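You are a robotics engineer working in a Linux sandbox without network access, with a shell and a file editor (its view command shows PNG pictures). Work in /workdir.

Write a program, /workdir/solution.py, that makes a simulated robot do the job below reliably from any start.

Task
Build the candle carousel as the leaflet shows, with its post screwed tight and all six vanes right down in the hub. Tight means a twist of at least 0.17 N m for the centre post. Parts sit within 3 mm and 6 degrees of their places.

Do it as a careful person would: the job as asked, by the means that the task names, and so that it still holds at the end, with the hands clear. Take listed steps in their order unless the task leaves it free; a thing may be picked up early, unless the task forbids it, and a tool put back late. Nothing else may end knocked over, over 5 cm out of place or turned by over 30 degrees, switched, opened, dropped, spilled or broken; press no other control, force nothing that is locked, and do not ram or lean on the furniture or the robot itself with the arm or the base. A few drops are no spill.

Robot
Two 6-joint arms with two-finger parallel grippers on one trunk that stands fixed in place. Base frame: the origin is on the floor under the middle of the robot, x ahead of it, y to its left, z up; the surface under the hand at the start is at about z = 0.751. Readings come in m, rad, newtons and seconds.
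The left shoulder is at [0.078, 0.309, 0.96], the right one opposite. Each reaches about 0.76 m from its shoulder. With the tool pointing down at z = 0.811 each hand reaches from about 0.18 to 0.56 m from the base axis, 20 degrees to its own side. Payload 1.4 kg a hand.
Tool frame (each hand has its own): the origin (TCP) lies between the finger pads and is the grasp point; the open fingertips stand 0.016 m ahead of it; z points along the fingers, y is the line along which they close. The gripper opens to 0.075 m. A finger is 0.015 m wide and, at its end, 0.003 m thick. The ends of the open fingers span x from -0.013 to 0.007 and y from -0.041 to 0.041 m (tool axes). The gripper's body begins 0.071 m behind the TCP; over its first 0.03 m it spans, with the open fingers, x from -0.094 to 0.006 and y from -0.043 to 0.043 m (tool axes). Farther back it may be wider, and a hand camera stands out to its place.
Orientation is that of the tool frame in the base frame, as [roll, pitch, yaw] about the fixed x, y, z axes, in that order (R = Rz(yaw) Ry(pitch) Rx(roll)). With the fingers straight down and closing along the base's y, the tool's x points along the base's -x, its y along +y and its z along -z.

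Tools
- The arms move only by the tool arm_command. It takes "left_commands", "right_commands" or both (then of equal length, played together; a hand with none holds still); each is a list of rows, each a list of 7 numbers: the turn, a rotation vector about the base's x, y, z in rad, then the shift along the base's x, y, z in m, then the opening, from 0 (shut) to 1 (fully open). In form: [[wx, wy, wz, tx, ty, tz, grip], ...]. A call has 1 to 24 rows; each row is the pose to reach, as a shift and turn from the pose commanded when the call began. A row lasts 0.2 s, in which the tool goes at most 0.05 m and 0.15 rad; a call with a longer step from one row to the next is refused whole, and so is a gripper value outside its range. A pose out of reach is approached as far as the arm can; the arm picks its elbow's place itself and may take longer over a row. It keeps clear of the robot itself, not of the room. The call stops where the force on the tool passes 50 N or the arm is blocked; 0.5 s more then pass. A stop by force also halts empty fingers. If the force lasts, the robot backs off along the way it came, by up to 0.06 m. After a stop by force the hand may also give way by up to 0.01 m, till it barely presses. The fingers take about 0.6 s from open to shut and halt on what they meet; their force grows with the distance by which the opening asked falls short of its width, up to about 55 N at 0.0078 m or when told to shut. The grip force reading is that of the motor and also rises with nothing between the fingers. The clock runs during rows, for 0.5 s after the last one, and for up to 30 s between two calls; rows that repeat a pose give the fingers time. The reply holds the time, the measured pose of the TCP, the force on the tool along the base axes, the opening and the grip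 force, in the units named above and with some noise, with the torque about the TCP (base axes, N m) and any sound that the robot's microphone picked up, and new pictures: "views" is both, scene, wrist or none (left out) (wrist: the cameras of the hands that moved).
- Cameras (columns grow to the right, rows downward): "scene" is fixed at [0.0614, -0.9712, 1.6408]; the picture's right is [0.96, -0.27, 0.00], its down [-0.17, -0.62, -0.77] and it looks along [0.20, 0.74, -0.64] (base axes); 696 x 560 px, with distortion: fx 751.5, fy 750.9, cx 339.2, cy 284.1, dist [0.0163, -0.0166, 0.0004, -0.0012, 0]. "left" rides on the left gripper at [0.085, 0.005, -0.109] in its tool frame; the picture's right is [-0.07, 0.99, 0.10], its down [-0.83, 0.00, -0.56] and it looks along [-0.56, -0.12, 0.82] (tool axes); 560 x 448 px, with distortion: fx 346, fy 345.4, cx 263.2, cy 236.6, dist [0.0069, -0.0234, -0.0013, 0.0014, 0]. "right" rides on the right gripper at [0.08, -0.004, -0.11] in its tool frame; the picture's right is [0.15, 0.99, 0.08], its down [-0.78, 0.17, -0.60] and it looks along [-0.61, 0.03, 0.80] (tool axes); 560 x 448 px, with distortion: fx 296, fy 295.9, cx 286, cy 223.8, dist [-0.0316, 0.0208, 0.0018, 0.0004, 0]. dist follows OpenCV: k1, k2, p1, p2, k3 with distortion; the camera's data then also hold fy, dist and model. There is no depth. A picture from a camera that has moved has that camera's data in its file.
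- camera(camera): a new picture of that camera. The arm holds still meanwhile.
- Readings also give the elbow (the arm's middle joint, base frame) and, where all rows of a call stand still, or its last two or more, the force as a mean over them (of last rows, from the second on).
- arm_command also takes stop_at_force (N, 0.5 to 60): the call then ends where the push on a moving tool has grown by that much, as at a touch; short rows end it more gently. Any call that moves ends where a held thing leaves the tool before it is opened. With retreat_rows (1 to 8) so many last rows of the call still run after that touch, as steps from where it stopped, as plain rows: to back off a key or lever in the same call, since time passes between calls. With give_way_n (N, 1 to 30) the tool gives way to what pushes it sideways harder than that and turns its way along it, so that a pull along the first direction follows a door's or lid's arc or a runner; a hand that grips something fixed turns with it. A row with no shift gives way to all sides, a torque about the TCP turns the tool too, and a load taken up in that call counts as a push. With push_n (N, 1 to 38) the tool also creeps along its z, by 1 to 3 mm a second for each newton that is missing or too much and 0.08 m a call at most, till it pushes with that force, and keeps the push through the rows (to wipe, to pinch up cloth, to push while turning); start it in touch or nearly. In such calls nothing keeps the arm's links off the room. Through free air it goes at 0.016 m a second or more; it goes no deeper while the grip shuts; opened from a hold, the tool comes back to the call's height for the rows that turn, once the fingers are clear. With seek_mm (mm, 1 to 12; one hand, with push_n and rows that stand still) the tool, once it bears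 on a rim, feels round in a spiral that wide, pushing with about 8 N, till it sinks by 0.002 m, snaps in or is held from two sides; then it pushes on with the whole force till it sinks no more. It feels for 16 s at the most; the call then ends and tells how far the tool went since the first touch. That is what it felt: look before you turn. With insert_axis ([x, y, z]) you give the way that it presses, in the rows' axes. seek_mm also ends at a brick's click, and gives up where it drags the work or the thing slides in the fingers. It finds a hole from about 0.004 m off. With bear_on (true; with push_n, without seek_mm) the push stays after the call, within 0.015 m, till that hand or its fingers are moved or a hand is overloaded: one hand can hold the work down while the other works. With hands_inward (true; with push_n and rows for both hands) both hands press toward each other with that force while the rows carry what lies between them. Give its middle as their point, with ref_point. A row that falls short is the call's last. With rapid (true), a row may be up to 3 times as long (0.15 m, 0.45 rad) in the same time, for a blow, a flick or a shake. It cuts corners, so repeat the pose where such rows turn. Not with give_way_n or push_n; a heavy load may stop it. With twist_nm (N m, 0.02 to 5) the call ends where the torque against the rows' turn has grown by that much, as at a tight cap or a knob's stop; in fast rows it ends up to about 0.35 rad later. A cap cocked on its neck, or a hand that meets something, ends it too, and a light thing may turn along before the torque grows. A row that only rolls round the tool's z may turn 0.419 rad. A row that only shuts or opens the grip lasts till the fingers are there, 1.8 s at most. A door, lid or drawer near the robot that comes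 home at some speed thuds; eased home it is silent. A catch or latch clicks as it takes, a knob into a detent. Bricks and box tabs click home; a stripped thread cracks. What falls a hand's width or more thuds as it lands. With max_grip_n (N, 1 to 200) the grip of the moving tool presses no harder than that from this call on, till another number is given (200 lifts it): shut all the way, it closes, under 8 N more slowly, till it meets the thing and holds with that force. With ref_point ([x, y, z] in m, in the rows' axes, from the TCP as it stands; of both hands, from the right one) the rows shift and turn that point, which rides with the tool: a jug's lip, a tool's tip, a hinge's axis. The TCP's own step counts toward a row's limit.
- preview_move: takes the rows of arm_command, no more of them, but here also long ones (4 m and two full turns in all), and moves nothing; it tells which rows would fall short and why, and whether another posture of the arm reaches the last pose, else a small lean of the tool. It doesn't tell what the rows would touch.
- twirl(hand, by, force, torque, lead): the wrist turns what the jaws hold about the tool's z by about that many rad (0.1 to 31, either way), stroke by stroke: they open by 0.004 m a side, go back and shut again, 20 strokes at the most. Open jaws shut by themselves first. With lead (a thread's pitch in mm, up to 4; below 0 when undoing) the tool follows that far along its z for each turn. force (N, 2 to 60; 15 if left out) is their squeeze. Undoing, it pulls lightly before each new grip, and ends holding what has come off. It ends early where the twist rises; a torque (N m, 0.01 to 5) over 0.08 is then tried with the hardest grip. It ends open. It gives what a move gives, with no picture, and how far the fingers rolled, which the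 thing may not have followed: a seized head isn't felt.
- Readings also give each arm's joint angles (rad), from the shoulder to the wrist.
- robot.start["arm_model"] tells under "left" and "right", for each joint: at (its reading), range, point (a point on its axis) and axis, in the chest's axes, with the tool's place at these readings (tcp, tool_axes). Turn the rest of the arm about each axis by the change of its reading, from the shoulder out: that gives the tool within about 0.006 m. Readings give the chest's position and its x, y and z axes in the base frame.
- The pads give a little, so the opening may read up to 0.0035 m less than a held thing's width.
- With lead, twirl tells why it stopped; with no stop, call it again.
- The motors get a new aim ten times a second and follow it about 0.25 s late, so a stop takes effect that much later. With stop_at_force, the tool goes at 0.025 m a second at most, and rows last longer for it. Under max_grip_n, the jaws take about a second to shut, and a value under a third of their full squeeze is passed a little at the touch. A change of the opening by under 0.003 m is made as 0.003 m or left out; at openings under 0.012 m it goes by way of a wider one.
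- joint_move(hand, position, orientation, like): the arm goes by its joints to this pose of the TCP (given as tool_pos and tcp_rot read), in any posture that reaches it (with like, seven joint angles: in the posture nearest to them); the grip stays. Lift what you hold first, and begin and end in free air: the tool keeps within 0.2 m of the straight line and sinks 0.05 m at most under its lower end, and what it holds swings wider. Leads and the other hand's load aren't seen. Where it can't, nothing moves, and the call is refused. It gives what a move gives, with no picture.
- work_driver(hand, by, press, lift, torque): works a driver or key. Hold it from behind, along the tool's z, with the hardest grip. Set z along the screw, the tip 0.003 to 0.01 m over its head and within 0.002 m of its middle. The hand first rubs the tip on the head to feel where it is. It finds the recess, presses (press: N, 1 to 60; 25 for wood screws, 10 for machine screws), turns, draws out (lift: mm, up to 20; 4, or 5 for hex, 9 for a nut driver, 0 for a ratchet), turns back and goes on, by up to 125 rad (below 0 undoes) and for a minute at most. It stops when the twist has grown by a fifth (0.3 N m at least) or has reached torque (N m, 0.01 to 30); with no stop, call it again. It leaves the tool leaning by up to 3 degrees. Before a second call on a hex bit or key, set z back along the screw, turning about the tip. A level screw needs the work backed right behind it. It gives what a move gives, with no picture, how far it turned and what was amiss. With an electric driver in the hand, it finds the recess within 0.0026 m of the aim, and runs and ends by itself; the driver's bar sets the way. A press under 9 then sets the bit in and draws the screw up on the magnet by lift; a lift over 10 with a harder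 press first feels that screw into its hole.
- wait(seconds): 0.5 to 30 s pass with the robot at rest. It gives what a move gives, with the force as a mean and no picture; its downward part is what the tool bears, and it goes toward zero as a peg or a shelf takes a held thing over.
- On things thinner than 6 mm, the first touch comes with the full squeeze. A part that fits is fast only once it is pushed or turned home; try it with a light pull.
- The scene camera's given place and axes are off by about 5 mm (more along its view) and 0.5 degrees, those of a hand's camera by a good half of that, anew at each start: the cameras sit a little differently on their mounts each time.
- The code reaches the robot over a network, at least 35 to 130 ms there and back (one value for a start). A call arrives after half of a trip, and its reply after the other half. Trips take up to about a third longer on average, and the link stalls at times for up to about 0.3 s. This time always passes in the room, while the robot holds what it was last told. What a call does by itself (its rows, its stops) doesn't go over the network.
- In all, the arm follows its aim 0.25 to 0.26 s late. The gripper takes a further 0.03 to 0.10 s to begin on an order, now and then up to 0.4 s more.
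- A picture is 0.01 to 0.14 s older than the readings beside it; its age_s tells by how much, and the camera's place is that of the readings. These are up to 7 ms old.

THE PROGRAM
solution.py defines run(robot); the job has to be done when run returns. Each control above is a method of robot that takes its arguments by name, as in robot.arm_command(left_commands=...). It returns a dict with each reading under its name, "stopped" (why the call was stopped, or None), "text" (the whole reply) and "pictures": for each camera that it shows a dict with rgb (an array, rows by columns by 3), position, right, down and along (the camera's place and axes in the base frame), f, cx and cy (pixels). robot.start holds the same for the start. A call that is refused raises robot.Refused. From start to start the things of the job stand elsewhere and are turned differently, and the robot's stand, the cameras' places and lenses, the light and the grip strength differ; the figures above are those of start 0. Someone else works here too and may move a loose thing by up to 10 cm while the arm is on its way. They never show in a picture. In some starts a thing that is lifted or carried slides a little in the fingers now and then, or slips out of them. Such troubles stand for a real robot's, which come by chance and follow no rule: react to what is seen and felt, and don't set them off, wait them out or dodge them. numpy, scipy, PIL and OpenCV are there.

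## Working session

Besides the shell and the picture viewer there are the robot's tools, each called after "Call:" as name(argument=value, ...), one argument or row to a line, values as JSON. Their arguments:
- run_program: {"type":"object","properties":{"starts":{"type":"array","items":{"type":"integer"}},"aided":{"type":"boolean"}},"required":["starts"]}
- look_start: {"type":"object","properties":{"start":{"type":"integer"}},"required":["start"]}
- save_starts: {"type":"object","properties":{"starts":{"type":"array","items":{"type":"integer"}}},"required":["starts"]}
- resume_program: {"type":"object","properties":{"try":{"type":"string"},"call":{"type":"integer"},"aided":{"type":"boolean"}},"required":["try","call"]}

Start 0 reads:
time: 0.0
left_tool_pos: [0.2807, 0.4387, 1.0004]
left_tcp_rot: [3.124, 0.005, -3.14]
left_ft_force: [0.5, 0.4, -0.4]
left_ft_torque: [0.0, 0.03, 0.01]
left_width: 0.075
left_grasp_force: 0.1
left_joint angles: [-0.476, 0.091, 0.0, 1.648, 1.389, 1.583, -0.475]
left_elbow: [0.0989, 0.3201, 1.223]
right_tool_pos: [0.2959, -0.1532, 1.0196]
right_tcp_rot: [3.138, -0.003, -3.14]
right_ft_force: [0.1, 0.6, -0.1]
right_ft_torque: [0.01, 0.03, -0.02]
right_width: 0.075
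right_grasp_force: 0.0
right_joint angles: [0.482, 0.182, 0.0, 1.471, 1.491, 1.566, 0.48]
right_elbow: [0.1199, -0.269, 1.2201]
chest position: [0.0001, 0.0, 0.96]
chest axes: [[1.0, -0.0004, 0.0], [0.0004, 1.0, 0.0], [0.0, 0.0, 1.0]]
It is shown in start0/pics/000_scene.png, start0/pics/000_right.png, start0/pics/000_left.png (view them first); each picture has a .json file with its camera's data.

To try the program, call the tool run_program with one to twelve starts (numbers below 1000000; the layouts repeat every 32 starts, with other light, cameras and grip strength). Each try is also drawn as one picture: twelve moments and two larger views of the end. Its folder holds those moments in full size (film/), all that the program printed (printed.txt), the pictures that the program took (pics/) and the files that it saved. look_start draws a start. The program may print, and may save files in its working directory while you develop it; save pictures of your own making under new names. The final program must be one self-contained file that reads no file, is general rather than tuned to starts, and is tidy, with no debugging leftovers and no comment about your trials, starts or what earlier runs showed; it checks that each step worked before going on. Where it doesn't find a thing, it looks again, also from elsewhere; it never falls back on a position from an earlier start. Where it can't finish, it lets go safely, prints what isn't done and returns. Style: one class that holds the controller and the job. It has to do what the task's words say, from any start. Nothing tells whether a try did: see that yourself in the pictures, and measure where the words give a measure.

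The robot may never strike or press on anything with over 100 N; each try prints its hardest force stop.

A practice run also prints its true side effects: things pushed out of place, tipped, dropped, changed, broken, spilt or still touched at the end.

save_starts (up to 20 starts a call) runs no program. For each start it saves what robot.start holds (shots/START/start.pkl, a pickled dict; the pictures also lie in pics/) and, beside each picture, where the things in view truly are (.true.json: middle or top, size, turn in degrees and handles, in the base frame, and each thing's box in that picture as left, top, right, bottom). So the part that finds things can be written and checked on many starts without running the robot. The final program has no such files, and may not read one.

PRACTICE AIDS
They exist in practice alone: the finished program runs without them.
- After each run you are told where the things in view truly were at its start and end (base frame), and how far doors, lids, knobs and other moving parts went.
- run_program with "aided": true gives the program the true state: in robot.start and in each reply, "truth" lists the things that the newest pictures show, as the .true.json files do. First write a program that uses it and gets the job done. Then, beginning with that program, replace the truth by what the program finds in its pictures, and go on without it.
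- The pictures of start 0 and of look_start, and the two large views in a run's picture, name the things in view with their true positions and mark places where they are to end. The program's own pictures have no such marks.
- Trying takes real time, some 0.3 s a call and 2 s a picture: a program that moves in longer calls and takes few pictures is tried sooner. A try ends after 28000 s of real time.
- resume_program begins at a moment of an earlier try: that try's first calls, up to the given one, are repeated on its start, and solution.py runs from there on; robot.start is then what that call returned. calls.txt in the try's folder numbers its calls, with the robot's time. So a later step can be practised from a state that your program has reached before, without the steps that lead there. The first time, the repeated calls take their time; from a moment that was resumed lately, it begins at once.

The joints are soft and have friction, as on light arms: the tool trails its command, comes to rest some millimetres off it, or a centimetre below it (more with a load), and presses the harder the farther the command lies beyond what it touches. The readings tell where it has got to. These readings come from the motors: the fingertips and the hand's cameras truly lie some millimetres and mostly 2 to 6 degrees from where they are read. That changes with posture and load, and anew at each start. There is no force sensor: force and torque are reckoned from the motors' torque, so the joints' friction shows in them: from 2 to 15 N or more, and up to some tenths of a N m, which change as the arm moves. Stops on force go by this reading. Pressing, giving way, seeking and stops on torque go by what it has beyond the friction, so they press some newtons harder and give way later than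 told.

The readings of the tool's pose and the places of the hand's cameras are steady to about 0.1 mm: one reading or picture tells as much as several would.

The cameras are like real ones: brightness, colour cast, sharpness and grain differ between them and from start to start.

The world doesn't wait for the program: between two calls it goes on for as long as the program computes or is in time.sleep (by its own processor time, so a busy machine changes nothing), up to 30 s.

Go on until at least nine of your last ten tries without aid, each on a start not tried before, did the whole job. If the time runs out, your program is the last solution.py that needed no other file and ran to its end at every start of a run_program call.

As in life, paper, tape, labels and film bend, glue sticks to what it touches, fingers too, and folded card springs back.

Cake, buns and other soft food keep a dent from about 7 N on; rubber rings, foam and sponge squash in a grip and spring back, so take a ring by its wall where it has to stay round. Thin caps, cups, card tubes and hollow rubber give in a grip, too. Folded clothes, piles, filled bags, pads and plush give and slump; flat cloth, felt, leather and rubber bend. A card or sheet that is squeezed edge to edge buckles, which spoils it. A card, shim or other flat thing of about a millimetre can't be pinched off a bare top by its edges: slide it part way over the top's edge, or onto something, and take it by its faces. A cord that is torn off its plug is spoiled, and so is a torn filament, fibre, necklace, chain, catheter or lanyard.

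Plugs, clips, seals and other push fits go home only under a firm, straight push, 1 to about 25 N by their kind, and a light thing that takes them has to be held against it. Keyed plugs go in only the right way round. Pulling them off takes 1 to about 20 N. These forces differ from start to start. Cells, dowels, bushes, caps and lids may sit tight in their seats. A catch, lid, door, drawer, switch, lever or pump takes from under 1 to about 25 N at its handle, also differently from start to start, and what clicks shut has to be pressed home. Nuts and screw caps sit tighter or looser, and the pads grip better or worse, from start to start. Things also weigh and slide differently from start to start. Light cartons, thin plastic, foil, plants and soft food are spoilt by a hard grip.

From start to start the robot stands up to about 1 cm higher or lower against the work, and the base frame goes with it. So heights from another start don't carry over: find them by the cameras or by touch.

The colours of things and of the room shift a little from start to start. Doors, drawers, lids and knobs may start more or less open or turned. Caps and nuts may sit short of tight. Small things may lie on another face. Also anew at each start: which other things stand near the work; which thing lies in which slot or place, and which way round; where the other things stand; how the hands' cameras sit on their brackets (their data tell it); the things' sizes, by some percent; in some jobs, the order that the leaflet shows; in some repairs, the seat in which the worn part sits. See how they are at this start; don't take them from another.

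```bash
cd /workdir; ls -laR . | head -50; cat start0/pics/*.json; nproc; free -g; python3 -c "import cv2, scipy, numpy; print(cv2.__version__, scipy.__version__, numpy.__version__)"; pip list 2>/dev/null
```

```text
.:
total 16
drwxr-xr-x  4 agent agent 4096 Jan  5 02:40 .
drwxr-xr-x 22 root  root  4096 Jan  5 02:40 ..
drwxr-xr-x  2 agent agent 4096 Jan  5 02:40 pics
drwxr-xr-x  3 agent agent 4096 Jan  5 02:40 start0

./pics:
total 8
drwxr-xr-x 2 agent agent 4096 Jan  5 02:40 .
drwxr-xr-x 4 agent agent 4096 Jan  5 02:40 ..

./start0:
total 12
drwxr-xr-x 3 agent agent 4096 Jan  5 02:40 .
drwxr-xr-x 4 agent agent 4096 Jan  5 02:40 ..
drwxr-xr-x 2 agent agent 4096 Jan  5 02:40 pics

./start0/pics:
total 1244
drwxr-xr-x 2 agent agent   4096 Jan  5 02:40 .
drwxr-xr-x 3 agent agent   4096 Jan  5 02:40 ..
-rw-r--r-- 1 agent agent    279 Jan  1  1970 000_left.json
-rw-r--r-- 1 agent agent 279792 Jan  1  1970 000_left.png
-rw-r--r-- 1 agent agent    278 Jan  1  1970 000_right.json
-rw-r--r-- 1 agent agent 338424 Jan  1  1970 000_right.png
-rw-r--r-- 1 agent agent    278 Jan  1  1970 000_scene.json
-rw-r--r-- 1 agent agent 628151 Jan  1  1970 000_scene.png
{"position": [0.1953, 0.4422, 1.1078], "right": [0.0661, 0.9943, -0.0833], "down": [0.8235, -0.0072, 0.5672], "along": [0.5634, -0.1061, -0.8193], "f": 346.0, "cx": 263.2, "cy": 236.6, "fy": 345.4, "dist": [0.0069, -0.0234, -0.0013, 0.0014, 0], "model": "radial", "age_s": 0.023}{"position": [0.2171, -0.1573, 1.1291], "right": [-0.1548, 0.9853, -0.0713], "down": [0.7832, 0.1663, 0.5992], "along": [0.6022, 0.0369, -0.7974], "f": 296.0, "cx": 286.0, "cy": 223.8, "fy": 295.9, "dist": [-0.0316, 0.0208, 0.0018, 0.0004, 0], "model": "radial", "age_s": 0.029}{"position": [0.0614, -0.9712, 1.6408], "right": [0.9641, -0.2655, 0.0], "down":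 [-0.1703, -0.6184, -0.7672], "along": [0.2037, 0.7397, -0.6414], "f": 751.5, "cx": 339.2, "cy": 284.1, "fy": 750.9, "dist": [0.0163, -0.0166, 0.0004, -0.0012, 0], "model": "radial", "age_s": 0.074}2
               total        used        free      shared  buff/cache   available
Mem:               3           0           3           0           0           3
Swap:              0           0           0
4.12.0 1.16.1 2.3.5
```

View /workdir/start0/pics/000_scene.png

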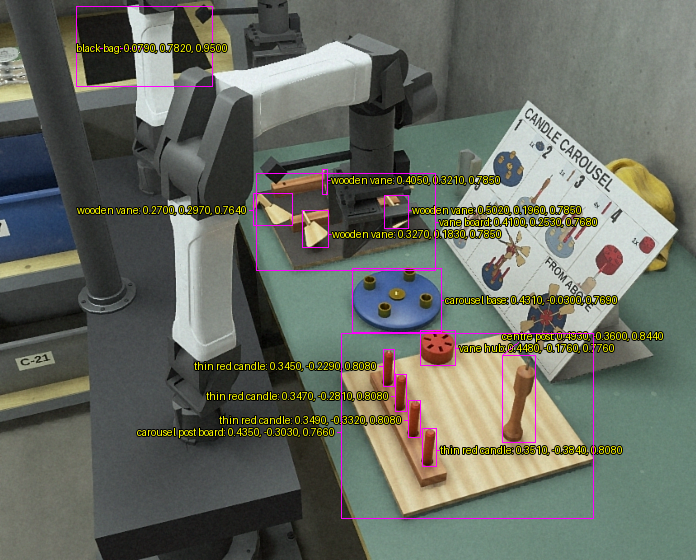

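View /workdir/start0/pics/000_right.png

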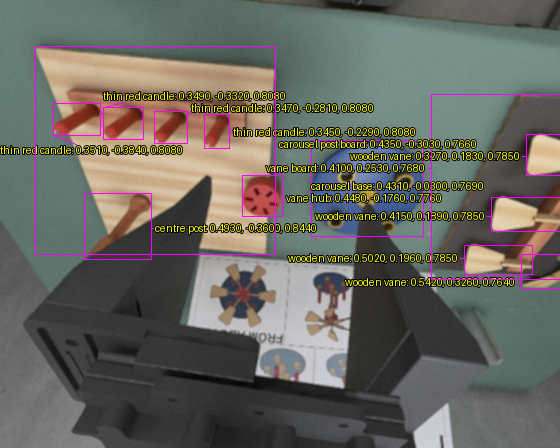

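View /workdir/start0/pics/000_left.png

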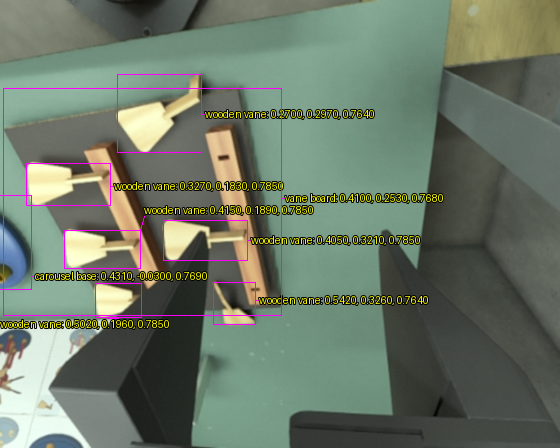

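Call:
save_starts(
  starts=[0,1,2,3,4,5,6,7,8,9,10,11,12,13,14,15],
)

```text
shots/0: start.pkl, pics/000_scene.true.json, pics/000_right.true.json, pics/000_left.true.json
shots/1: start.pkl, pics/000_scene.true.json, pics/000_right.true.json, pics/000_left.true.json
shots/2: start.pkl, pics/000_scene.true.json, pics/000_right.true.json, pics/000_left.true.json
shots/3: start.pkl, pics/000_scene.true.json, pics/000_right.true.json, pics/000_left.true.json
shots/4: start.pkl, pics/000_scene.true.json, pics/000_right.true.json, pics/000_left.true.json
shots/5: start.pkl, pics/000_scene.true.json, pics/000_right.true.json, pics/000_left.true.json
shots/6: start.pkl, pics/000_scene.true.json, pics/000_right.true.json, pics/000_left.true.json
shots/7: start.pkl, pics/000_scene.true.json, pics/000_right.true.json, pics/000_left.true.json
shots/8: start.pkl, pics/000_scene.true.json, pics/000_right.true.json, pics/000_left.true.json
shots/9: start.pkl, pics/000_scene.true.json, pics/000_right.true.json, pics/000_left.true.json
shots/10: start.pkl, pics/000_scene.true.json, pics/000_right.true.json, pics/000_left.true.json
shots/11: start.pkl, pics/000_scene.true.json, pics/000_right.true.json, pics/000_left.true.json
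shots/12: start.pkl, pics/000_scene.true.json, pics/000_right.true.json, pics/000_left.true.json
shots/13: start.pkl, pics/000_scene.true.json, pics/000_right.true.json, pics/000_left.true.json
shots/14: start.pkl, pics/000_scene.true.json, pics/000_right.true.json, pics/000_left.true.json
shots/15: start.pkl, pics/000_scene.true.json, pics/000_right.true.json, pics/000_left.true.json
```

```bash
cd /workdir; ls -R shots/0; cat shots/0/pics/000_scene.true.json; echo; python3 -c "
import pickle
d=pickle.load(open('shots/0/start.pkl','rb'))
for k,v in d.items():
    if k=='pictures':
        for c,p in v.items(): print(c,{a:(b.shape if a=='rgb' else b) for a,b in p.items()})
    else: print(k,v)
"
```

```text
shots/0:
pics
start.pkl

shots/0/pics:
000_left.json
000_left.png
000_left.true.json
000_right.json
000_right.png
000_right.true.json
000_scene.json
000_scene.png
000_scene.true.json
{"time_s": 0.0, "things": [{"name": "carousel base", "centre": [0.431, -0.03, 0.769], "size": [0.157, 0.157, 0.035], "yaw": -178.0, "tilt": 0, "foot_top_z": [0.751, 0.786], "box": [352, 268, 441, 332]}, {"name": "thin red candle", "centre": [0.345, -0.229, 0.808], "size": [0.013, 0.013, 0.084], "yaw": 84.0, "tilt": 0, "foot_top_z": [0.767, 0.85], "box": [383, 349, 394, 386]}, {"name": "thin red candle", "centre": [0.347, -0.281, 0.808], "size": [0.013, 0.013, 0.084], "yaw": -5.0, "tilt": 0, "foot_top_z": [0.767, 0.85], "box": [395, 374, 406, 411]}, {"name": "thin red candle", "centre": [0.349, -0.332, 0.808], "size": [0.013, 0.013, 0.084], "yaw": -32.0, "tilt": 0, "foot_top_z": [0.767, 0.85], "box": [408, 400, 420, 437]}, {"name": "thin red candle", "centre": [0.351, -0.384, 0.808], "size": [0.013, 0.013, 0.084], "yaw": 1.0, "tilt": 0, "foot_top_z": [0.767, 0.85], "box": [422, 428, 436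, 466]}, {"name": "vane hub", "centre": [0.448, -0.176, 0.776], "size": [0.054, 0.054, 0.027], "yaw": 145.0, "tilt": 0, "foot_top_z": [0.763, 0.789], "box": [420, 330, 455, 365]}, {"name": "wooden vane", "centre": [0.27, 0.297, 0.764], "size": [0.096, 0.041, 0.04], "yaw": -68.0, "tilt": 31, "foot_top_z": [0.73, 0.798], "box": [253, 193, 292, 225]}, {"name": "wooden vane", "centre": [0.405, 0.321, 0.785], "size": [0.096, 0.041, 0.04], "yaw": -86.0, "tilt": 2, "foot_top_z": [0.763, 0.806], "box": [322, 169, 327, 194]}, {"name": "wooden vane", "centre": [0.542, 0.326, 0.764], "size": [0.096, 0.041, 0.04], "yaw": 5.0, "tilt": 37, "foot_top_z": [0.721, 0.808]}, {"name": "wooden vane", "centre": [0.327, 0.183, 0.785], "size": [0.096, 0.041, 0.04], "yaw": -86.0, "tilt": 2, "foot_top_z": [0.763, 0.806], "box": [302, 210, 328, 247]}, {"name": "wooden vane", "centre": [0.415, 0.189, 0.785], "size": [0.096, 0.041, 0.04], "yaw": -86.0, "tilt": 2, "foot_top_z": [0.763, 0.806]}, {"name": "wooden vane", "centre": [0.502, 0.196, 0.785], "size": [0.096, 0.041, 0.04], "yaw": -86.0, "tilt": 2, "foot_top_z": [0.763, 0.806], "box": [384, 195, 408, 228]}, {"name": "centre post", "centre": [0.493, -0.36, 0.844], "size": [0.029, 0.029, 0.163], "yaw": -51.0, "tilt": 0, "foot_top_z": [0.763, 0.926], "box": [502, 355, 535, 442]}, {"name": "vane board", "centre": [0.41, 0.253, 0.768], "size": [0.268, 0.289, 0.034], "yaw": -86.0, "tilt": 0, "foot_top_z": [0.751, 0.785], "box": [256, 173, 435, 270]}, {"name": "carousel post board", "centre": [0.435, -0.303, 0.766], "size": [0.268, 0.289, 0.03], "yaw": -88.0, "tilt": 0, "foot_top_z": [0.751, 0.781], "box": [341, 333, 593, 518]}, {"name": "black bag", "centre": [0.079, 0.782, 0.95], "corners": [[-0.061, 0.98, 0.949], [-0.045, 0.581, 0.949], [0.218, 0.592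, 0.952], [0.202, 0.991, 0.949]], "top_z": 0.953, "own_corners": [[-0.045, 0.581, 0.949], [0.218, 0.592, 0.952], [0.202, 0.991, 0.949], [-0.061, 0.98, 0.949]], "lies_open": 1.0, "box": [76, 6, 212, 86]}]}
stopped None
text time: 0.0
left_tool_pos: [0.2807, 0.4387, 1.0004]
left_tcp_rot: [3.124, 0.005, -3.14]
left_ft_force: [0.5, 0.4, -0.4]
left_ft_torque: [0.0, 0.03, 0.01]
left_width: 0.075
left_grasp_force: 0.1
left_joint angles: [-0.476, 0.091, 0.0, 1.648, 1.389, 1.583, -0.475]
left_elbow: [0.0989, 0.3201, 1.223]
right_tool_pos: [0.2959, -0.1532, 1.0196]
right_tcp_rot: [3.138, -0.003, -3.14]
right_ft_force: [0.1, 0.6, -0.1]
right_ft_torque: [0.01, 0.03, -0.02]
right_width: 0.075
right_grasp_force: 0.0
right_joint angles: [0.482, 0.182, 0.0, 1.471, 1.491, 1.566, 0.48]
right_elbow: [0.1199, -0.269, 1.2201]
chest position: [0.0001, 0.0, 0.96]
chest axes: [[1.0, -0.0004, 0.0], [0.0004, 1.0, 0.0], [0.0, 0.0, 1.0]]
time 0.0
left_tool_pos [0.2807, 0.4387, 1.0004]
left_tcp_rot [3.124, 0.005, -3.14]
left_ft_force [0.5, 0.4, -0.4]
left_ft_torque [0.0, 0.03, 0.01]
left_width 0.075
left_grasp_force 0.1
left_joint angles [-0.476, 0.091, 0.0, 1.648, 1.389, 1.583, -0.475]
left_elbow [0.0989, 0.3201, 1.223]
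right_tool_pos [0.2959, -0.1532, 1.0196]
right_tcp_rot [3.138, -0.003, -3.14]
right_ft_force [0.1, 0.6, -0.1]
right_ft_torque [0.01, 0.03, -0.02]
right_width 0.075
right_grasp_force 0.0
right_joint angles [0.482, 0.182, 0.0, 1.471, 1.491, 1.566, 0.48]
right_elbow [0.1199, -0.269, 1.2201]
chest position [0.0001, 0.0, 0.96]
chest axes [[1.0, -0.0004, 0.0], [0.0004, 1.0, 0.0], [0.0, 0.0, 1.0]]
scene {'position': array([ 0.0614, -0.9712,  1.6408]), 'right': array([ 0.9641, -0.2655,  0.    ]), 'down': array([-0.1703, -0.6184, -0.7672]), 'along': array([ 0.2037,  0.7397, -0.6414]), 'f': 751.5, 'cx': 339.2, 'cy': 284.1, 'fy': 750.9, 'dist': array([ 0.0163, -0.0166,  0.0004, -0.0012,  0.    ]), 'model': 'radial', 'age_s': 0.074, 'rgb': (560, 696, 3)}
right {'position': array([ 0.2171, -0.1573,  1.1291]), 'right': array([-0.1548,  0.9853, -0.0713]), 'down': array([0.7832, 0.1663, 0.5992]), 'along': array([ 0.6022,  0.0369, -0.7974]), 'f': 296.0, 'cx': 286.0, 'cy': 223.8, 'fy': 295.9, 'dist': array([-0.0316,  0.0208,  0.0018,  0.0004,  0.    ]), 'model': 'radial', 'age_s': 0.029, 'rgb': (448, 560, 3)}
left {'position': array([0.1953, 0.4422, 1.1078]), 'right': array([ 0.0661,  0.9943, -0.0833]), 'down': array([ 0.8235, -0.0072,  0.5672]), 'along': array([ 0.5634, -0.1061, -0.8193]), 'f': 346.0, 'cx': 263.2, 'cy': 236.6, 'fy': 345.4, 'dist': array([ 0.0069, -0.0234, -0.0013,  0.0014,  0.    ]), 'model': 'radial', 'age_s': 0.023, 'rgb': (448, 560, 3)}
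arm_model {'left': {'at': [-0.47613, 0.09146, 0.0, 1.64742, 1.38998, 1.58319, -0.47438], 'range': [[-2.58309, 3.01942], [-1.53589, 2.05949], [0.0, 0.0], [0.03491, 3.05433], [-1.53589, 1.53589], [0.03491, 3.10669], [-2.05949, 2.05949]], 'point': [[0.06, 0.3, -0.0409], [0.0778, 0.3091, 0.0], [0.0778, 0.3091, 0.0], [0.0992, 0.3202, 0.2629], [0.3228, 0.4355, 0.281], [0.3588, 0.4541, 0.2075], [0.3239, 0.4365, 0.1717]], 'axis': [[0.0, 0.0, -1.0], [-0.4583, 0.8888, 0.0], [0.0, 0.0, 0.0], [-0.4583, 0.8888, 0.0], [-0.4583, 0.8888, 0.0], [0.8887, 0.4583, 0.0126], [-0.0055, -0.0168, 0.9998]], 'slides': [False, False, False, False, False, False, False], 'tcp': [0.2806, 0.4387, 0.0405], 'tool_axes': [[-1.0, -0.0017, -0.0055], [-0.0018, 0.9999, 0.0168], [0.0055, 0.0168, -0.9998]]}, 'right': {'at': [0.48119, 0.18099, 0.0, 1.47079, 1.49121, 1.56626, 0.47997], 'range': [[-2.58309, 3.01942], [-1.53589, 2.05949], [0.0, 0.0], [0.03491, 3.05433], [-1.53589, 1.53589], [0.03491, 3.10669], [-2.05949, 2.05949]], 'point': [[0.06, -0.3, -0.0409], [0.0777, -0.2907, 0.0], [0.0777, -0.2907, 0.0], [0.1198, -0.2687, 0.2597], [0.3406, -0.1535, 0.2997], [0.3755, -0.1352, 0.2256], [0.3404, -0.1534, 0.1904]], 'axis': [[0.0, 0.0, 1.0], [-0.4629, 0.8864, 0.0], [0.0, 0.0, 0.0], [-0.4629, 0.8864, 0.0], [-0.4629, 0.8864, 0.0], [-0.8864, -0.4629, 0.0013], [-0.0032, 0.0034, -1.0]], 'slides': [False, False, False, False, False, False, False], 'tcp': [0.296, -0.153, 0.0595], 'tool_axes': [[-1.0, -0.0013, 0.0032], [-0.0012, 1.0, 0.0034], [-0.0032, 0.0034, -1.0]]}}
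```

Call:
save_starts(
  starts=[16,17,18,19,20,21,22,23,24,25,26,27,28,29,30,31],
)

```text
shots/16: start.pkl, pics/000_scene.true.json, pics/000_right.true.json, pics/000_left.true.json
shots/17: start.pkl, pics/000_scene.true.json, pics/000_right.true.json, pics/000_left.true.json
shots/18: start.pkl, pics/000_scene.true.json, pics/000_right.true.json, pics/000_left.true.json
shots/19: start.pkl, pics/000_scene.true.json, pics/000_right.true.json, pics/000_left.true.json
shots/20: start.pkl, pics/000_scene.true.json, pics/000_right.true.json, pics/000_left.true.json
shots/21: start.pkl, pics/000_scene.true.json, pics/000_right.true.json, pics/000_left.true.json
shots/22: start.pkl, pics/000_scene.true.json, pics/000_right.true.json, pics/000_left.true.json
shots/23: start.pkl, pics/000_scene.true.json, pics/000_right.true.json, pics/000_left.true.json
shots/24: start.pkl, pics/000_scene.true.json, pics/000_right.true.json, pics/000_left.true.json
shots/25: start.pkl, pics/000_scene.true.json, pics/000_right.true.json, pics/000_left.true.json
shots/26: start.pkl, pics/000_scene.true.json, pics/000_right.true.json, pics/000_left.true.json
shots/27: start.pkl, pics/000_scene.true.json, pics/000_right.true.json, pics/000_left.true.json
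shots/28: start.pkl, pics/000_scene.true.json, pics/000_right.true.json, pics/000_left.true.json
shots/29: start.pkl, pics/000_scene.true.json, pics/000_right.true.json, pics/000_left.true.json
shots/30: start.pkl, pics/000_scene.true.json, pics/000_right.true.json, pics/000_left.true.json
shots/31: start.pkl, pics/000_scene.true.json, pics/000_right.true.json, pics/000_left.true.json
```

```bash
cd /workdir; mkdir -p v; cat > mont.py <<'E'
import sys,cv2,numpy as np
def mont(files,out,cols=3,scale=1.0,crop=None):
    ims=[]
    for f in files:
        im=cv2.imread(f) if isinstance(f,str) else f
        if crop: im=im[crop[1]:crop[3],crop[0]:crop[2]]
        im=cv2.resize(im,None,fx=scale,fy=scale,interpolation=cv2.INTER_CUBIC if scale>1 else cv2.INTER_AREA)
        if isinstance(f,str): cv2.putText(im,f[-28:],(2,12),0,0.4,(0,255,255),1)
        ims.append(im)
    h=max(i.shape[0] for i in ims);w=max(i.shape[1] for i in ims)
    rows=(len(ims)+cols-1)//cols
    M=np.zeros((rows*h,cols*w,3),np.uint8)
    for k,i in enumerate(ims): M[k//cols*h:k//cols*h+i.shape[0],k%cols*w:k%cols*w+i.shape[1]]=i
    cv2.imwrite(out,M)
if __name__=='__main__':
    mont(sys.argv[4:],sys.argv[1],int(sys.argv[2]),float(sys.argv[3]))
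E
python3 -c "
from mont import *
mont(['shots/0/pics/000_scene.png'],'v/a.png',1,4,(420,90,680,390))
mont(['shots/%d/pics/000_scene.png'%i for i in range(1,7)],'v/b.png',3,0.9)
"
```

```text
(no output)
```

View /workdir/v/a.png

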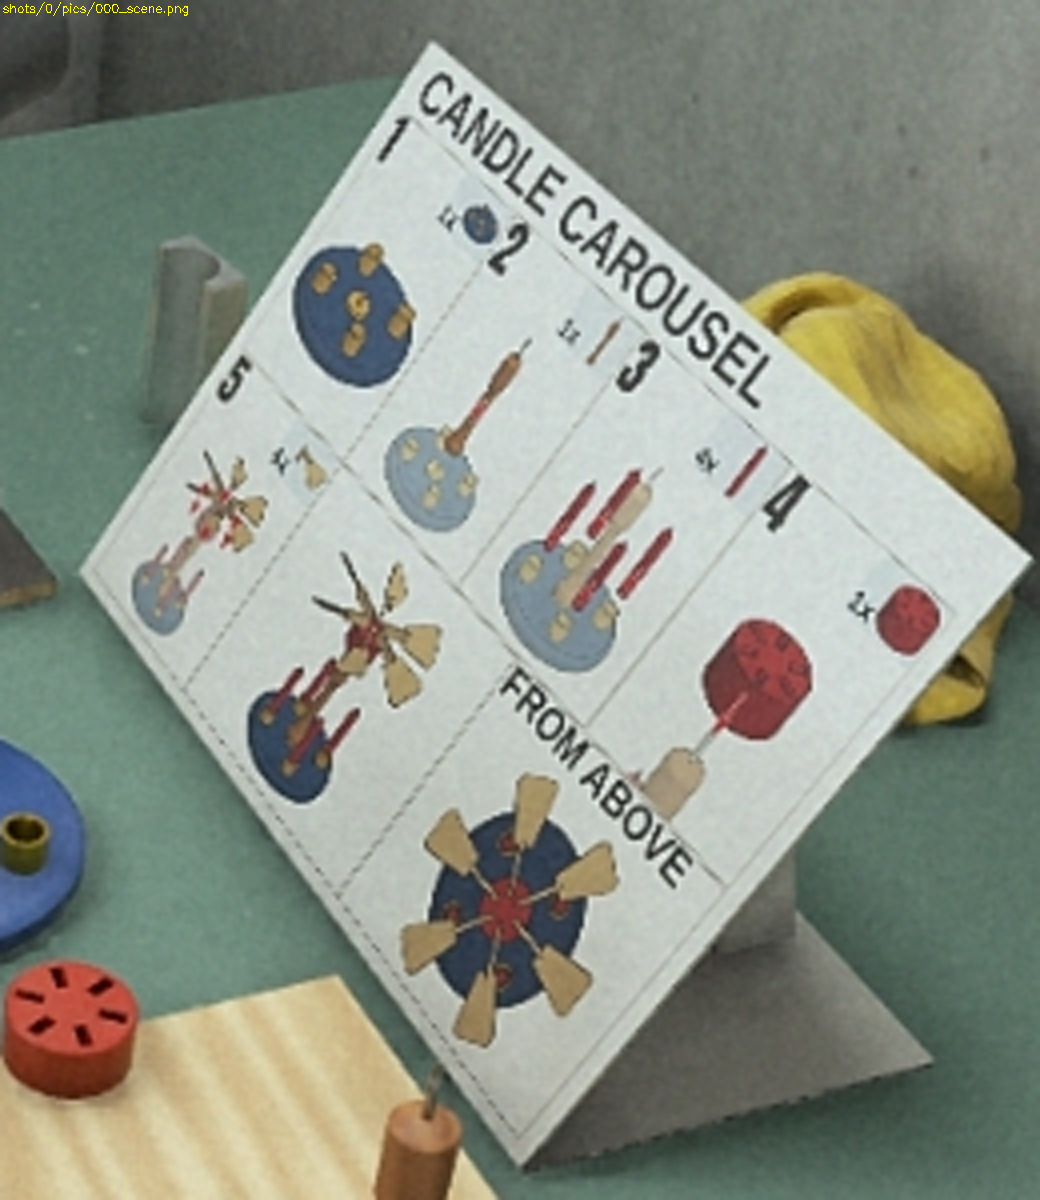

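View /workdir/v/b.png

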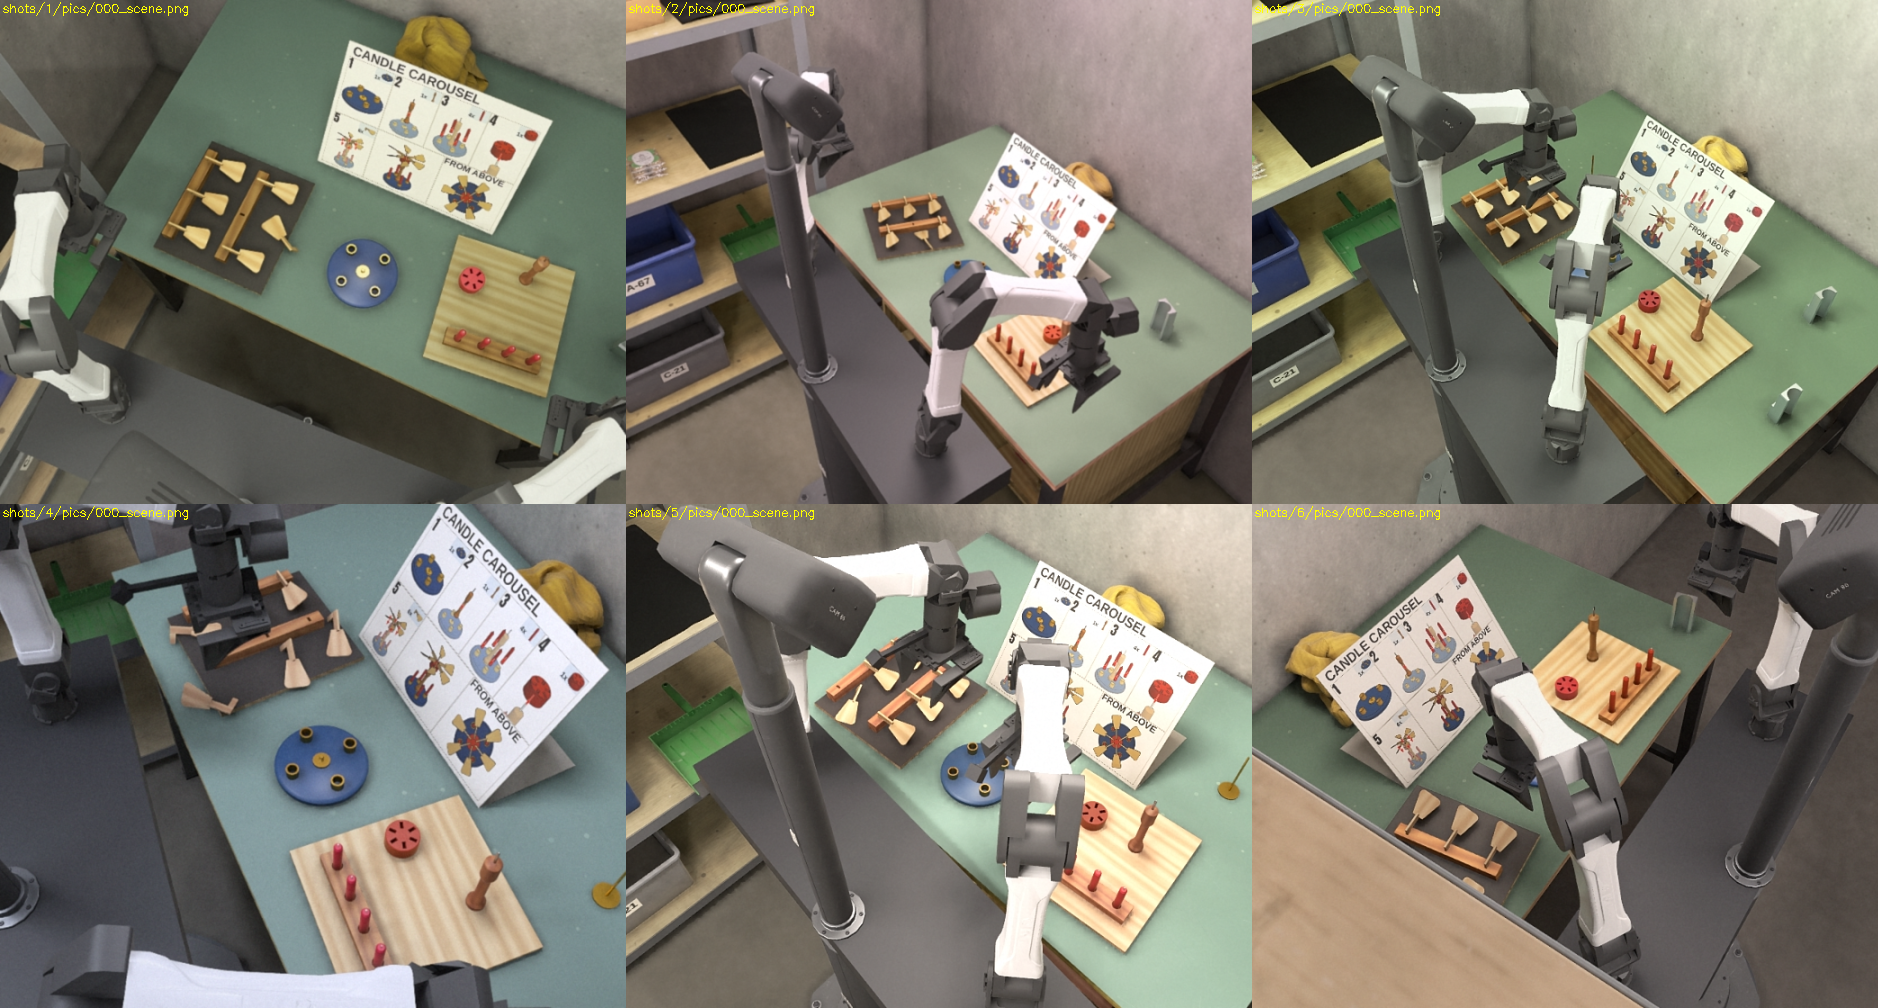

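```bash
cd /workdir; cat > tr.py <<'E'
import json,pickle
def truth(s):
    T={}
    for c in ['scene','left','right']:
        for t in json.load(open(f'shots/{s}/pics/000_{c}.true.json'))['things']:
            if 'centre' in t: T[(t['name'],tuple(t['centre']))]=t
    return list(T.values())
E
python3 -c "
from tr import *
import collections
names=collections.Counter()
for s in range(32):
    T=truth(s)
    o=f'{s:2d} '
    for n in ['carousel base','centre post','vane hub','vane board','carousel post board']:
        for t in T:
            if t['name']==n: o+=f\"{n.split()[-1][:4]}({t['centre'][0]:.3f},{t['centre'][1]:.3f},{t['yaw']:.0f}) \"
    b=[t for t in T if t['name']=='carousel base']
    print(o, b[0]['size'] if b else '', b[0]['foot_top_z'] if b else '')
    for t in T: names[(t['name'],tuple(t.get('size',[])))]+=1
print(names)
"; python3 -c "
from tr import *
for s in range(32):
    T=truth(s)
    V=[t for t in T if t['name']=='wooden vane']
    C=[t for t in T if t['name']=='thin red candle']
    z=[t for t in T if t['name']=='vane board'][0]['foot_top_z'][0]
    print(s,len(V),len(C),[c['tilt'] for c in C if c['tilt']>3],[(t['centre'][0],t['centre'][1],round(t['centre'][2]-z,3),t['yaw'],t['tilt']) for t in V if t['tilt']>4])
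"
```

```text
 0 base(0.431,-0.030,-178) post(0.493,-0.360,-51) hub(0.448,-0.176,145) boar(0.410,0.253,-86) boar(0.435,-0.303,-88)  [0.157, 0.157, 0.035] [0.751, 0.786]
 1 base(0.499,-0.046,3) post(0.610,-0.374,104) hub(0.562,-0.266,89) boar(0.523,0.260,-93)  [0.151, 0.151, 0.034] [0.759, 0.793]
 2 base(0.472,0.139,142) post(0.504,-0.207,-90) hub(0.520,-0.156,-79) boar(0.460,0.417,-109) boar(0.468,-0.168,-91)  [0.14, 0.14, 0.031] [0.74, 0.772]
 3 base(0.442,0.136,-176) post(0.512,-0.202,46) hub(0.475,-0.064,-30) boar(0.377,0.393,-88) boar(0.452,-0.172,-85)  [0.157, 0.157, 0.035] [0.759, 0.794]
 4 base(0.441,0.127,-36) post(0.573,-0.178,128) hub(0.509,-0.053,14) boar(0.434,0.437,-82) boar(0.488,-0.140,-89)  [0.157, 0.157, 0.035] [0.741, 0.776]
 5 base(0.369,0.102,16) post(0.480,-0.224,38) hub(0.463,-0.128,26) boar(0.382,0.372,-83) boar(0.426,-0.192,-81)  [0.157, 0.157, 0.035] [0.755, 0.79]
 6 base(0.444,-0.045,27) post(0.510,-0.350,-58) hub(0.501,-0.225,-34) boar(0.457,0.272,-81) boar(0.462,-0.304,-92)  [0.157, 0.157, 0.035] [0.75, 0.785]
 7 base(0.396,0.047,124) post(0.532,-0.305,-178) hub(0.469,-0.224,-112) boar(0.473,0.312,-95) boar(0.448,-0.291,-85)  [0.154, 0.154, 0.034] [0.749, 0.783]
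 8 base(0.540,0.143,39) post(0.656,-0.195,-166) hub(0.613,-0.098,145) boar(0.532,0.418,-92)  [0.154, 0.154, 0.035] [0.747, 0.781]
 9 base(0.473,-0.088,-169) post(0.487,-0.421,28) hub(0.465,-0.276,167) boar(0.487,0.219,-101) boar(0.415,-0.367,-94)  [0.153, 0.153, 0.034] [0.752, 0.787]
10 base(0.496,-0.016,140) post(0.513,-0.365,88) hub(0.472,-0.236,35) boar(0.502,0.236,-91) boar(0.437,-0.304,-89)  [0.157, 0.157, 0.035] [0.748, 0.783]
11 base(0.455,0.100,171) post(0.516,-0.235,139) hub(0.438,-0.107,-55) boar(0.476,0.417,-105) boar(0.432,-0.207,-88)  [0.142, 0.142, 0.032] [0.744, 0.775]
12 base(0.404,-0.058,82) post(0.447,-0.369,-74) hub(0.413,-0.308,169) boar(0.450,0.254,-101) boar(0.391,-0.343,-87)  [0.15, 0.15, 0.034] [0.745, 0.779]
13 base(0.409,0.075,2) post(0.520,-0.255,83) hub(0.523,-0.139,178) boar(0.453,0.388,-96) boar(0.462,-0.198,-96)  [0.144, 0.144, 0.032] [0.76, 0.792]
14 base(0.437,-0.125,-14) post(0.467,-0.401,119) hub(0.437,-0.261,-73) boar(0.434,0.243,-88) boar(0.402,-0.340,-94)  [0.147, 0.147, 0.033] [0.752, 0.785]
15 base(0.496,-0.044,-50) post(0.614,-0.379,-19) hub(0.572,-0.251,-3) boar(0.545,0.224,-92) boar(0.531,-0.350,-89)  [0.148, 0.148, 0.033] [0.753, 0.786]
16 base(0.501,0.126,-31) post(0.523,-0.195,-73) hub(0.529,-0.054,-123) boar(0.444,0.393,-86) boar(0.470,-0.171,-78)  [0.157, 0.157, 0.035] [0.758, 0.793]
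17 base(0.464,-0.008,165) post(0.517,-0.347,103) hub(0.498,-0.237,0) boar(0.457,0.309,-97) boar(0.471,-0.304,-87)  [0.157, 0.157, 0.035] [0.758, 0.793]
18 base(0.464,0.076,-77) post(0.523,-0.250,-91) hub(0.482,-0.097,-151) boar(0.462,0.400,-102) boar(0.452,-0.202,-83)  [0.15, 0.15, 0.033] [0.759, 0.793]
19 base(0.519,-0.101,-80) post(0.625,-0.430,-147) hub(0.558,-0.292,-172)  [0.157, 0.157, 0.035] [0.749, 0.784]
20 base(0.394,0.164,90) post(0.501,-0.218,-130) hub(0.544,-0.068,15) boar(0.434,0.481,-76) boar(0.467,-0.163,-103)  [0.146, 0.146, 0.033] [0.758, 0.791]
21 base(0.422,-0.110,155) post(0.464,-0.448,179) hub(0.507,-0.284,83) boar(0.484,0.180,-100) boar(0.422,-0.397,-91)  [0.157, 0.157, 0.035] [0.744, 0.779]
22 base(0.522,0.144,-179) post(0.636,-0.208,104) hub(0.518,-0.087,39) boar(0.509,0.449,-104) boar(0.550,-0.194,-69)  [0.141, 0.141, 0.032] [0.752, 0.784]
23 base(0.502,-0.115,170) post(0.584,-0.414,-65) hub(0.547,-0.349,107) boar(0.511,-0.397,-82)  [0.157, 0.157, 0.035] [0.755, 0.79]
24 base(0.473,0.061,-79) post(0.479,-0.230,108) hub(0.494,-0.070,56) boar(0.470,0.358,-90) boar(0.424,-0.202,-98)  [0.152, 0.152, 0.034] [0.747, 0.781]
25 base(0.566,0.051,109) post(0.575,-0.281,-37) hub(0.520,-0.184,-118) boar(0.509,0.324,-89) boar(0.520,-0.255,-82)  [0.151, 0.151, 0.034] [0.745, 0.779]
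26 base(0.496,0.140,157) post(0.536,-0.246,-15) hub(0.506,-0.076,6) boar(0.514,0.386,-99) boar(0.472,-0.189,-87)  [0.152, 0.152, 0.034] [0.752, 0.786]
27 base(0.471,0.115,62) post(0.563,-0.217,-148) hub(0.518,-0.150,173) boar(0.482,0.395,-87) boar(0.471,-0.208,-76)  [0.151, 0.151, 0.034] [0.756, 0.789]
28 base(0.551,-0.002,83) post(0.502,-0.366,59) hub(0.487,-0.284,-71) boar(0.514,0.314,-114) boar(0.455,-0.294,-107)  [0.141, 0.141, 0.032] [0.748, 0.779]
29 base(0.438,-0.054,-36) post(0.485,-0.372,16) hub(0.467,-0.261,-115) boar(0.456,0.261,-94) boar(0.417,-0.335,-94)  [0.157, 0.157, 0.035] [0.759, 0.794]
30 base(0.515,0.125,111) post(0.607,-0.193,-161) hub(0.552,-0.080,-132) boar(0.546,0.416,-99) boar(0.528,-0.159,-92)  [0.156, 0.156, 0.035] [0.759, 0.794]
31 base(0.440,0.017,-168) post(0.475,-0.329,176) hub(0.445,-0.181,44) boar(0.433,0.308,-95) boar(0.402,-0.271,-88)  [0.151, 0.151, 0.034] [0.744, 0.778]
Counter({('wooden vane', (0.096, 0.041, 0.04)): 72, ('thin red candle', (0.013, 0.013, 0.084)): 48, ('wooden vane', (0.093, 0.04, 0.039)): 30, ('thin red candle', (0.013, 0.013, 0.081)): 20, ('wooden vane', (0.086, 0.037, 0.036)): 18, ('wooden vane', (0.092, 0.04, 0.038)): 18, ('thin red candle', (0.012, 0.012, 0.075)): 16, ('carousel base', (0.157, 0.157, 0.035)): 12, ('vane hub', (0.054, 0.054, 0.027)): 12, ('centre post', (0.029, 0.029, 0.163)): 12, ('thin red candle', (0.013, 0.013, 0.082)): 12, ('wooden vane', (0.094, 0.041, 0.039)): 12, ('thin red candle', (0.013, 0.013, 0.08)): 12, ('carousel post board', (0.268, 0.289, 0.03)): 11, ('black bag', ()): 11, ('vane board', (0.268, 0.289, 0.034)): 10, ('vane hub', (0.052, 0.052, 0.026)): 7, ('carousel leaflet', (0.42, 0.193, 0.265)): 7, ('wooden vane', (0.094, 0.04, 0.039)): 6, ('wooden vane', (0.087, 0.037, 0.036)):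 6, ('wooden vane', (0.088, 0.038, 0.037)): 6, ('wooden vane', (0.09, 0.039, 0.037)): 6, ('wooden vane', (0.091, 0.039, 0.038)): 6, ('wooden vane', (0.089, 0.039, 0.037)): 6, ('wooden vane', (0.095, 0.041, 0.04)): 6, ('carousel base', (0.151, 0.151, 0.034)): 4, ('centre post', (0.028, 0.028, 0.157)): 4, ('vane board', (0.259, 0.279, 0.033)): 4, ('vane hub', (0.048, 0.048, 0.024)): 4, ('thin red candle', (0.012, 0.012, 0.077)): 4, ('thin red candle', (0.013, 0.013, 0.078)): 4, ('thin red candle', (0.013, 0.013, 0.079)): 4, ('thin red candle', (0.012, 0.012, 0.078)): 4, ('thin red candle', (0.013, 0.013, 0.083)): 4, ('centre post', (0.026, 0.026, 0.147)): 3, ('carousel post board', (0.259, 0.279, 0.029)): 3, ('vane hub', (0.053, 0.053, 0.026)): 2, ('centre post', (0.028, 0.028, 0.16)): 2, ('vane hub', (0.051, 0.051, 0.026)): 2, ('centre post', (0.028, 0.028, 0.156)): 2, ('vane hub', (0.05, 0.05, 0.025)): 2, ('centre post', (0.027, 0.027, 0.152)): 2, ('carousel base', (0.141, 0.141, 0.032)): 2, ('carousel base', (0.152, 0.152, 0.034)): 2, ('centre post', (0.028, 0.028, 0.158)): 2, ('mould half', (0.029, 0.052, 0.107)): 1, ('carousel base', (0.14, 0.14, 0.031)): 1, ('centre post', (0.026, 0.026, 0.146)): 1, ('carousel post board', (0.24, 0.259, 0.027)): 1, ('vane board', (0.24, 0.259, 0.03)): 1, ('wick pin', (0.045, 0.045, 0.119)): 1, ('mould half', (0.03, 0.053, 0.103)): 1, ('carousel base', (0.154, 0.154, 0.034)): 1, ('carousel post board', (0.264, 0.284, 0.029)): 1, ('vane board', (0.264, 0.284, 0.033)): 1, ('carousel base', (0.154, 0.154, 0.035)): 1, ('wick pin', (0.041, 0.041, 0.12)): 1, ('vane board', (0.264, 0.284, 0.034)): 1, ('mould half', (0.026, 0.047, 0.108)): 1, ('carousel base', (0.153, 0.153, 0.034)): 1, ('centre post', (0.028, 0.028, 0.159)): 1, ('carousel post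 board', (0.262, 0.282, 0.029)): 1, ('vane board', (0.262, 0.282, 0.033)): 1, ('carousel base', (0.142, 0.142, 0.032)): 1, ('carousel post board', (0.242, 0.261, 0.027)): 1, ('vane board', (0.242, 0.261, 0.031)): 1, ('carousel base', (0.15, 0.15, 0.034)): 1, ('carousel post board', (0.257, 0.277, 0.029)): 1, ('vane board', (0.257, 0.277, 0.033)): 1, ('carousel base', (0.144, 0.144, 0.032)): 1, ('vane hub', (0.049, 0.049, 0.025)): 1, ('centre post', (0.027, 0.027, 0.15)): 1, ('vane board', (0.246, 0.265, 0.031)): 1, ('carousel post board', (0.246, 0.265, 0.027)): 1, ('mould half', (0.027, 0.048, 0.092)): 1, ('carousel base', (0.147, 0.147, 0.033)): 1, ('carousel post board', (0.251, 0.27, 0.028)): 1, ('vane board', (0.251, 0.27, 0.032)): 1, ('carousel base', (0.148, 0.148, 0.033)): 1, ('vane hub', (0.051, 0.051, 0.025)): 1, ('centre post', (0.027, 0.027, 0.154)): 1, ('vane board', (0.254, 0.273, 0.032)): 1, ('carousel post board', (0.254, 0.273, 0.028)): 1, ('wick pin', (0.042, 0.042, 0.125)): 1, ('carousel base', (0.15, 0.15, 0.033)): 1, ('vane board', (0.256, 0.276, 0.033)): 1, ('carousel post board', (0.256, 0.276, 0.029)): 1, ('mould half', (0.027, 0.048, 0.1)): 1, ('candle pack', (0.085, 0.08, 0.016)): 1, ('carousel base', (0.146, 0.146, 0.033)): 1, ('mould half', (0.028, 0.05, 0.097)): 1, ('vane board', (0.25, 0.269, 0.032)): 1, ('carousel post board', (0.25, 0.269, 0.028)): 1, ('wick pin', (0.04, 0.04, 0.115)): 1, ('vane board', (0.242, 0.26, 0.031)): 1, ('carousel post board', (0.242, 0.26, 0.027)): 1, ('mould half', (0.026, 0.047, 0.1)): 1, ('mould half', (0.027, 0.048, 0.094)): 1, ('carousel post board', (0.26, 0.28, 0.029)): 1, ('vane board', (0.26, 0.28, 0.033)): 1, ('carousel post board', (0.258, 0.278, 0.029)): 1, ('wick pin', (0.04, 0.04, 0.112)): 1, ('vane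 board', (0.258, 0.278, 0.033)): 1, ('carousel post board', (0.241, 0.26, 0.027)): 1, ('vane board', (0.241, 0.26, 0.031)): 1, ('carousel base', (0.156, 0.156, 0.035)): 1, ('vane hub', (0.053, 0.053, 0.027)): 1, ('centre post', (0.029, 0.029, 0.162)): 1, ('mould half', (0.028, 0.05, 0.098)): 1, ('carousel post board', (0.266, 0.287, 0.03)): 1, ('vane board', (0.266, 0.287, 0.034)): 1, ('mould half', (0.028, 0.049, 0.098)): 1})
0 6 4 [] [(0.27, 0.297, 0.013, -68.0, 31), (0.542, 0.326, 0.013, 5.0, 37)]
1 6 4 [] [(0.515, 0.145, 0.012, 56.0, 31)]
2 6 4 [] [(0.455, 0.336, 0.017, 73.0, 33)]
3 6 4 [] []
4 6 4 [] [(0.313, 0.484, 0.013, -16.0, 31), (0.299, 0.319, 0.018, 139.0, 90), (0.46, 0.345, 0.018, -98.0, 37), (0.561, 0.388, 0.019, -105.0, 33)]
5 6 4 [] [(0.279, 0.421, 0.018, -152.0, 33)]
6 6 4 [] []
7 6 4 [] [(0.344, 0.373, 0.012, 11.0, 31), (0.477, 0.346, 0.023, -168.0, 90), (0.591, 0.236, 0.018, -113.0, 33)]
8 6 4 [] [(0.724, 0.485, 0.011, -100.0, 137), (0.418, 0.351, 0.012, -40.0, 31)]
9 6 4 [] [(0.351, 0.299, 0.012, 0.0, 31), (0.446, 0.102, 0.012, -97.0, 37), (0.566, 0.122, 0.018, -168.0, 33)]
10 6 4 [] [(0.511, 0.142, 0.018, -60.0, 33)]
11 6 4 [] []
12 6 4 [] []
13 6 4 [] [(0.603, 0.442, 0.016, -42.0, 90), (0.31, 0.303, 0.011, -7.0, 31), (0.436, 0.264, 0.011, 72.0, 31)]
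14 6 4 [] [(0.285, 0.147, 0.012, -46.0, 31), (0.429, 0.145, 0.018, -35.0, 33)]
15 6 4 [] [(0.417, 0.291, 0.012, -62.0, 31)]
16 6 4 [] [(0.335, 0.447, 0.026, 47.0, 19)]
17 6 4 [] [(0.342, 0.376, 0.013, 23.0, 31), (0.592, 0.35, 0.014, -39.0, 42)]
18 6 4 [] [(0.466, 0.421, 0.028, -164.0, 30), (0.432, 0.269, 0.017, -111.0, 90)]Traceback (most recent call last):
  File "<string>", line 7, in <module>
    z=[t for t in T if t['name']=='vane board'][0]['foot_top_z'][0]
      ~~~~~~~~~~~~~~~~~~~~~~~~~~~~~~~~~~~~~~~~~^^^
IndexError: list index out of range
```

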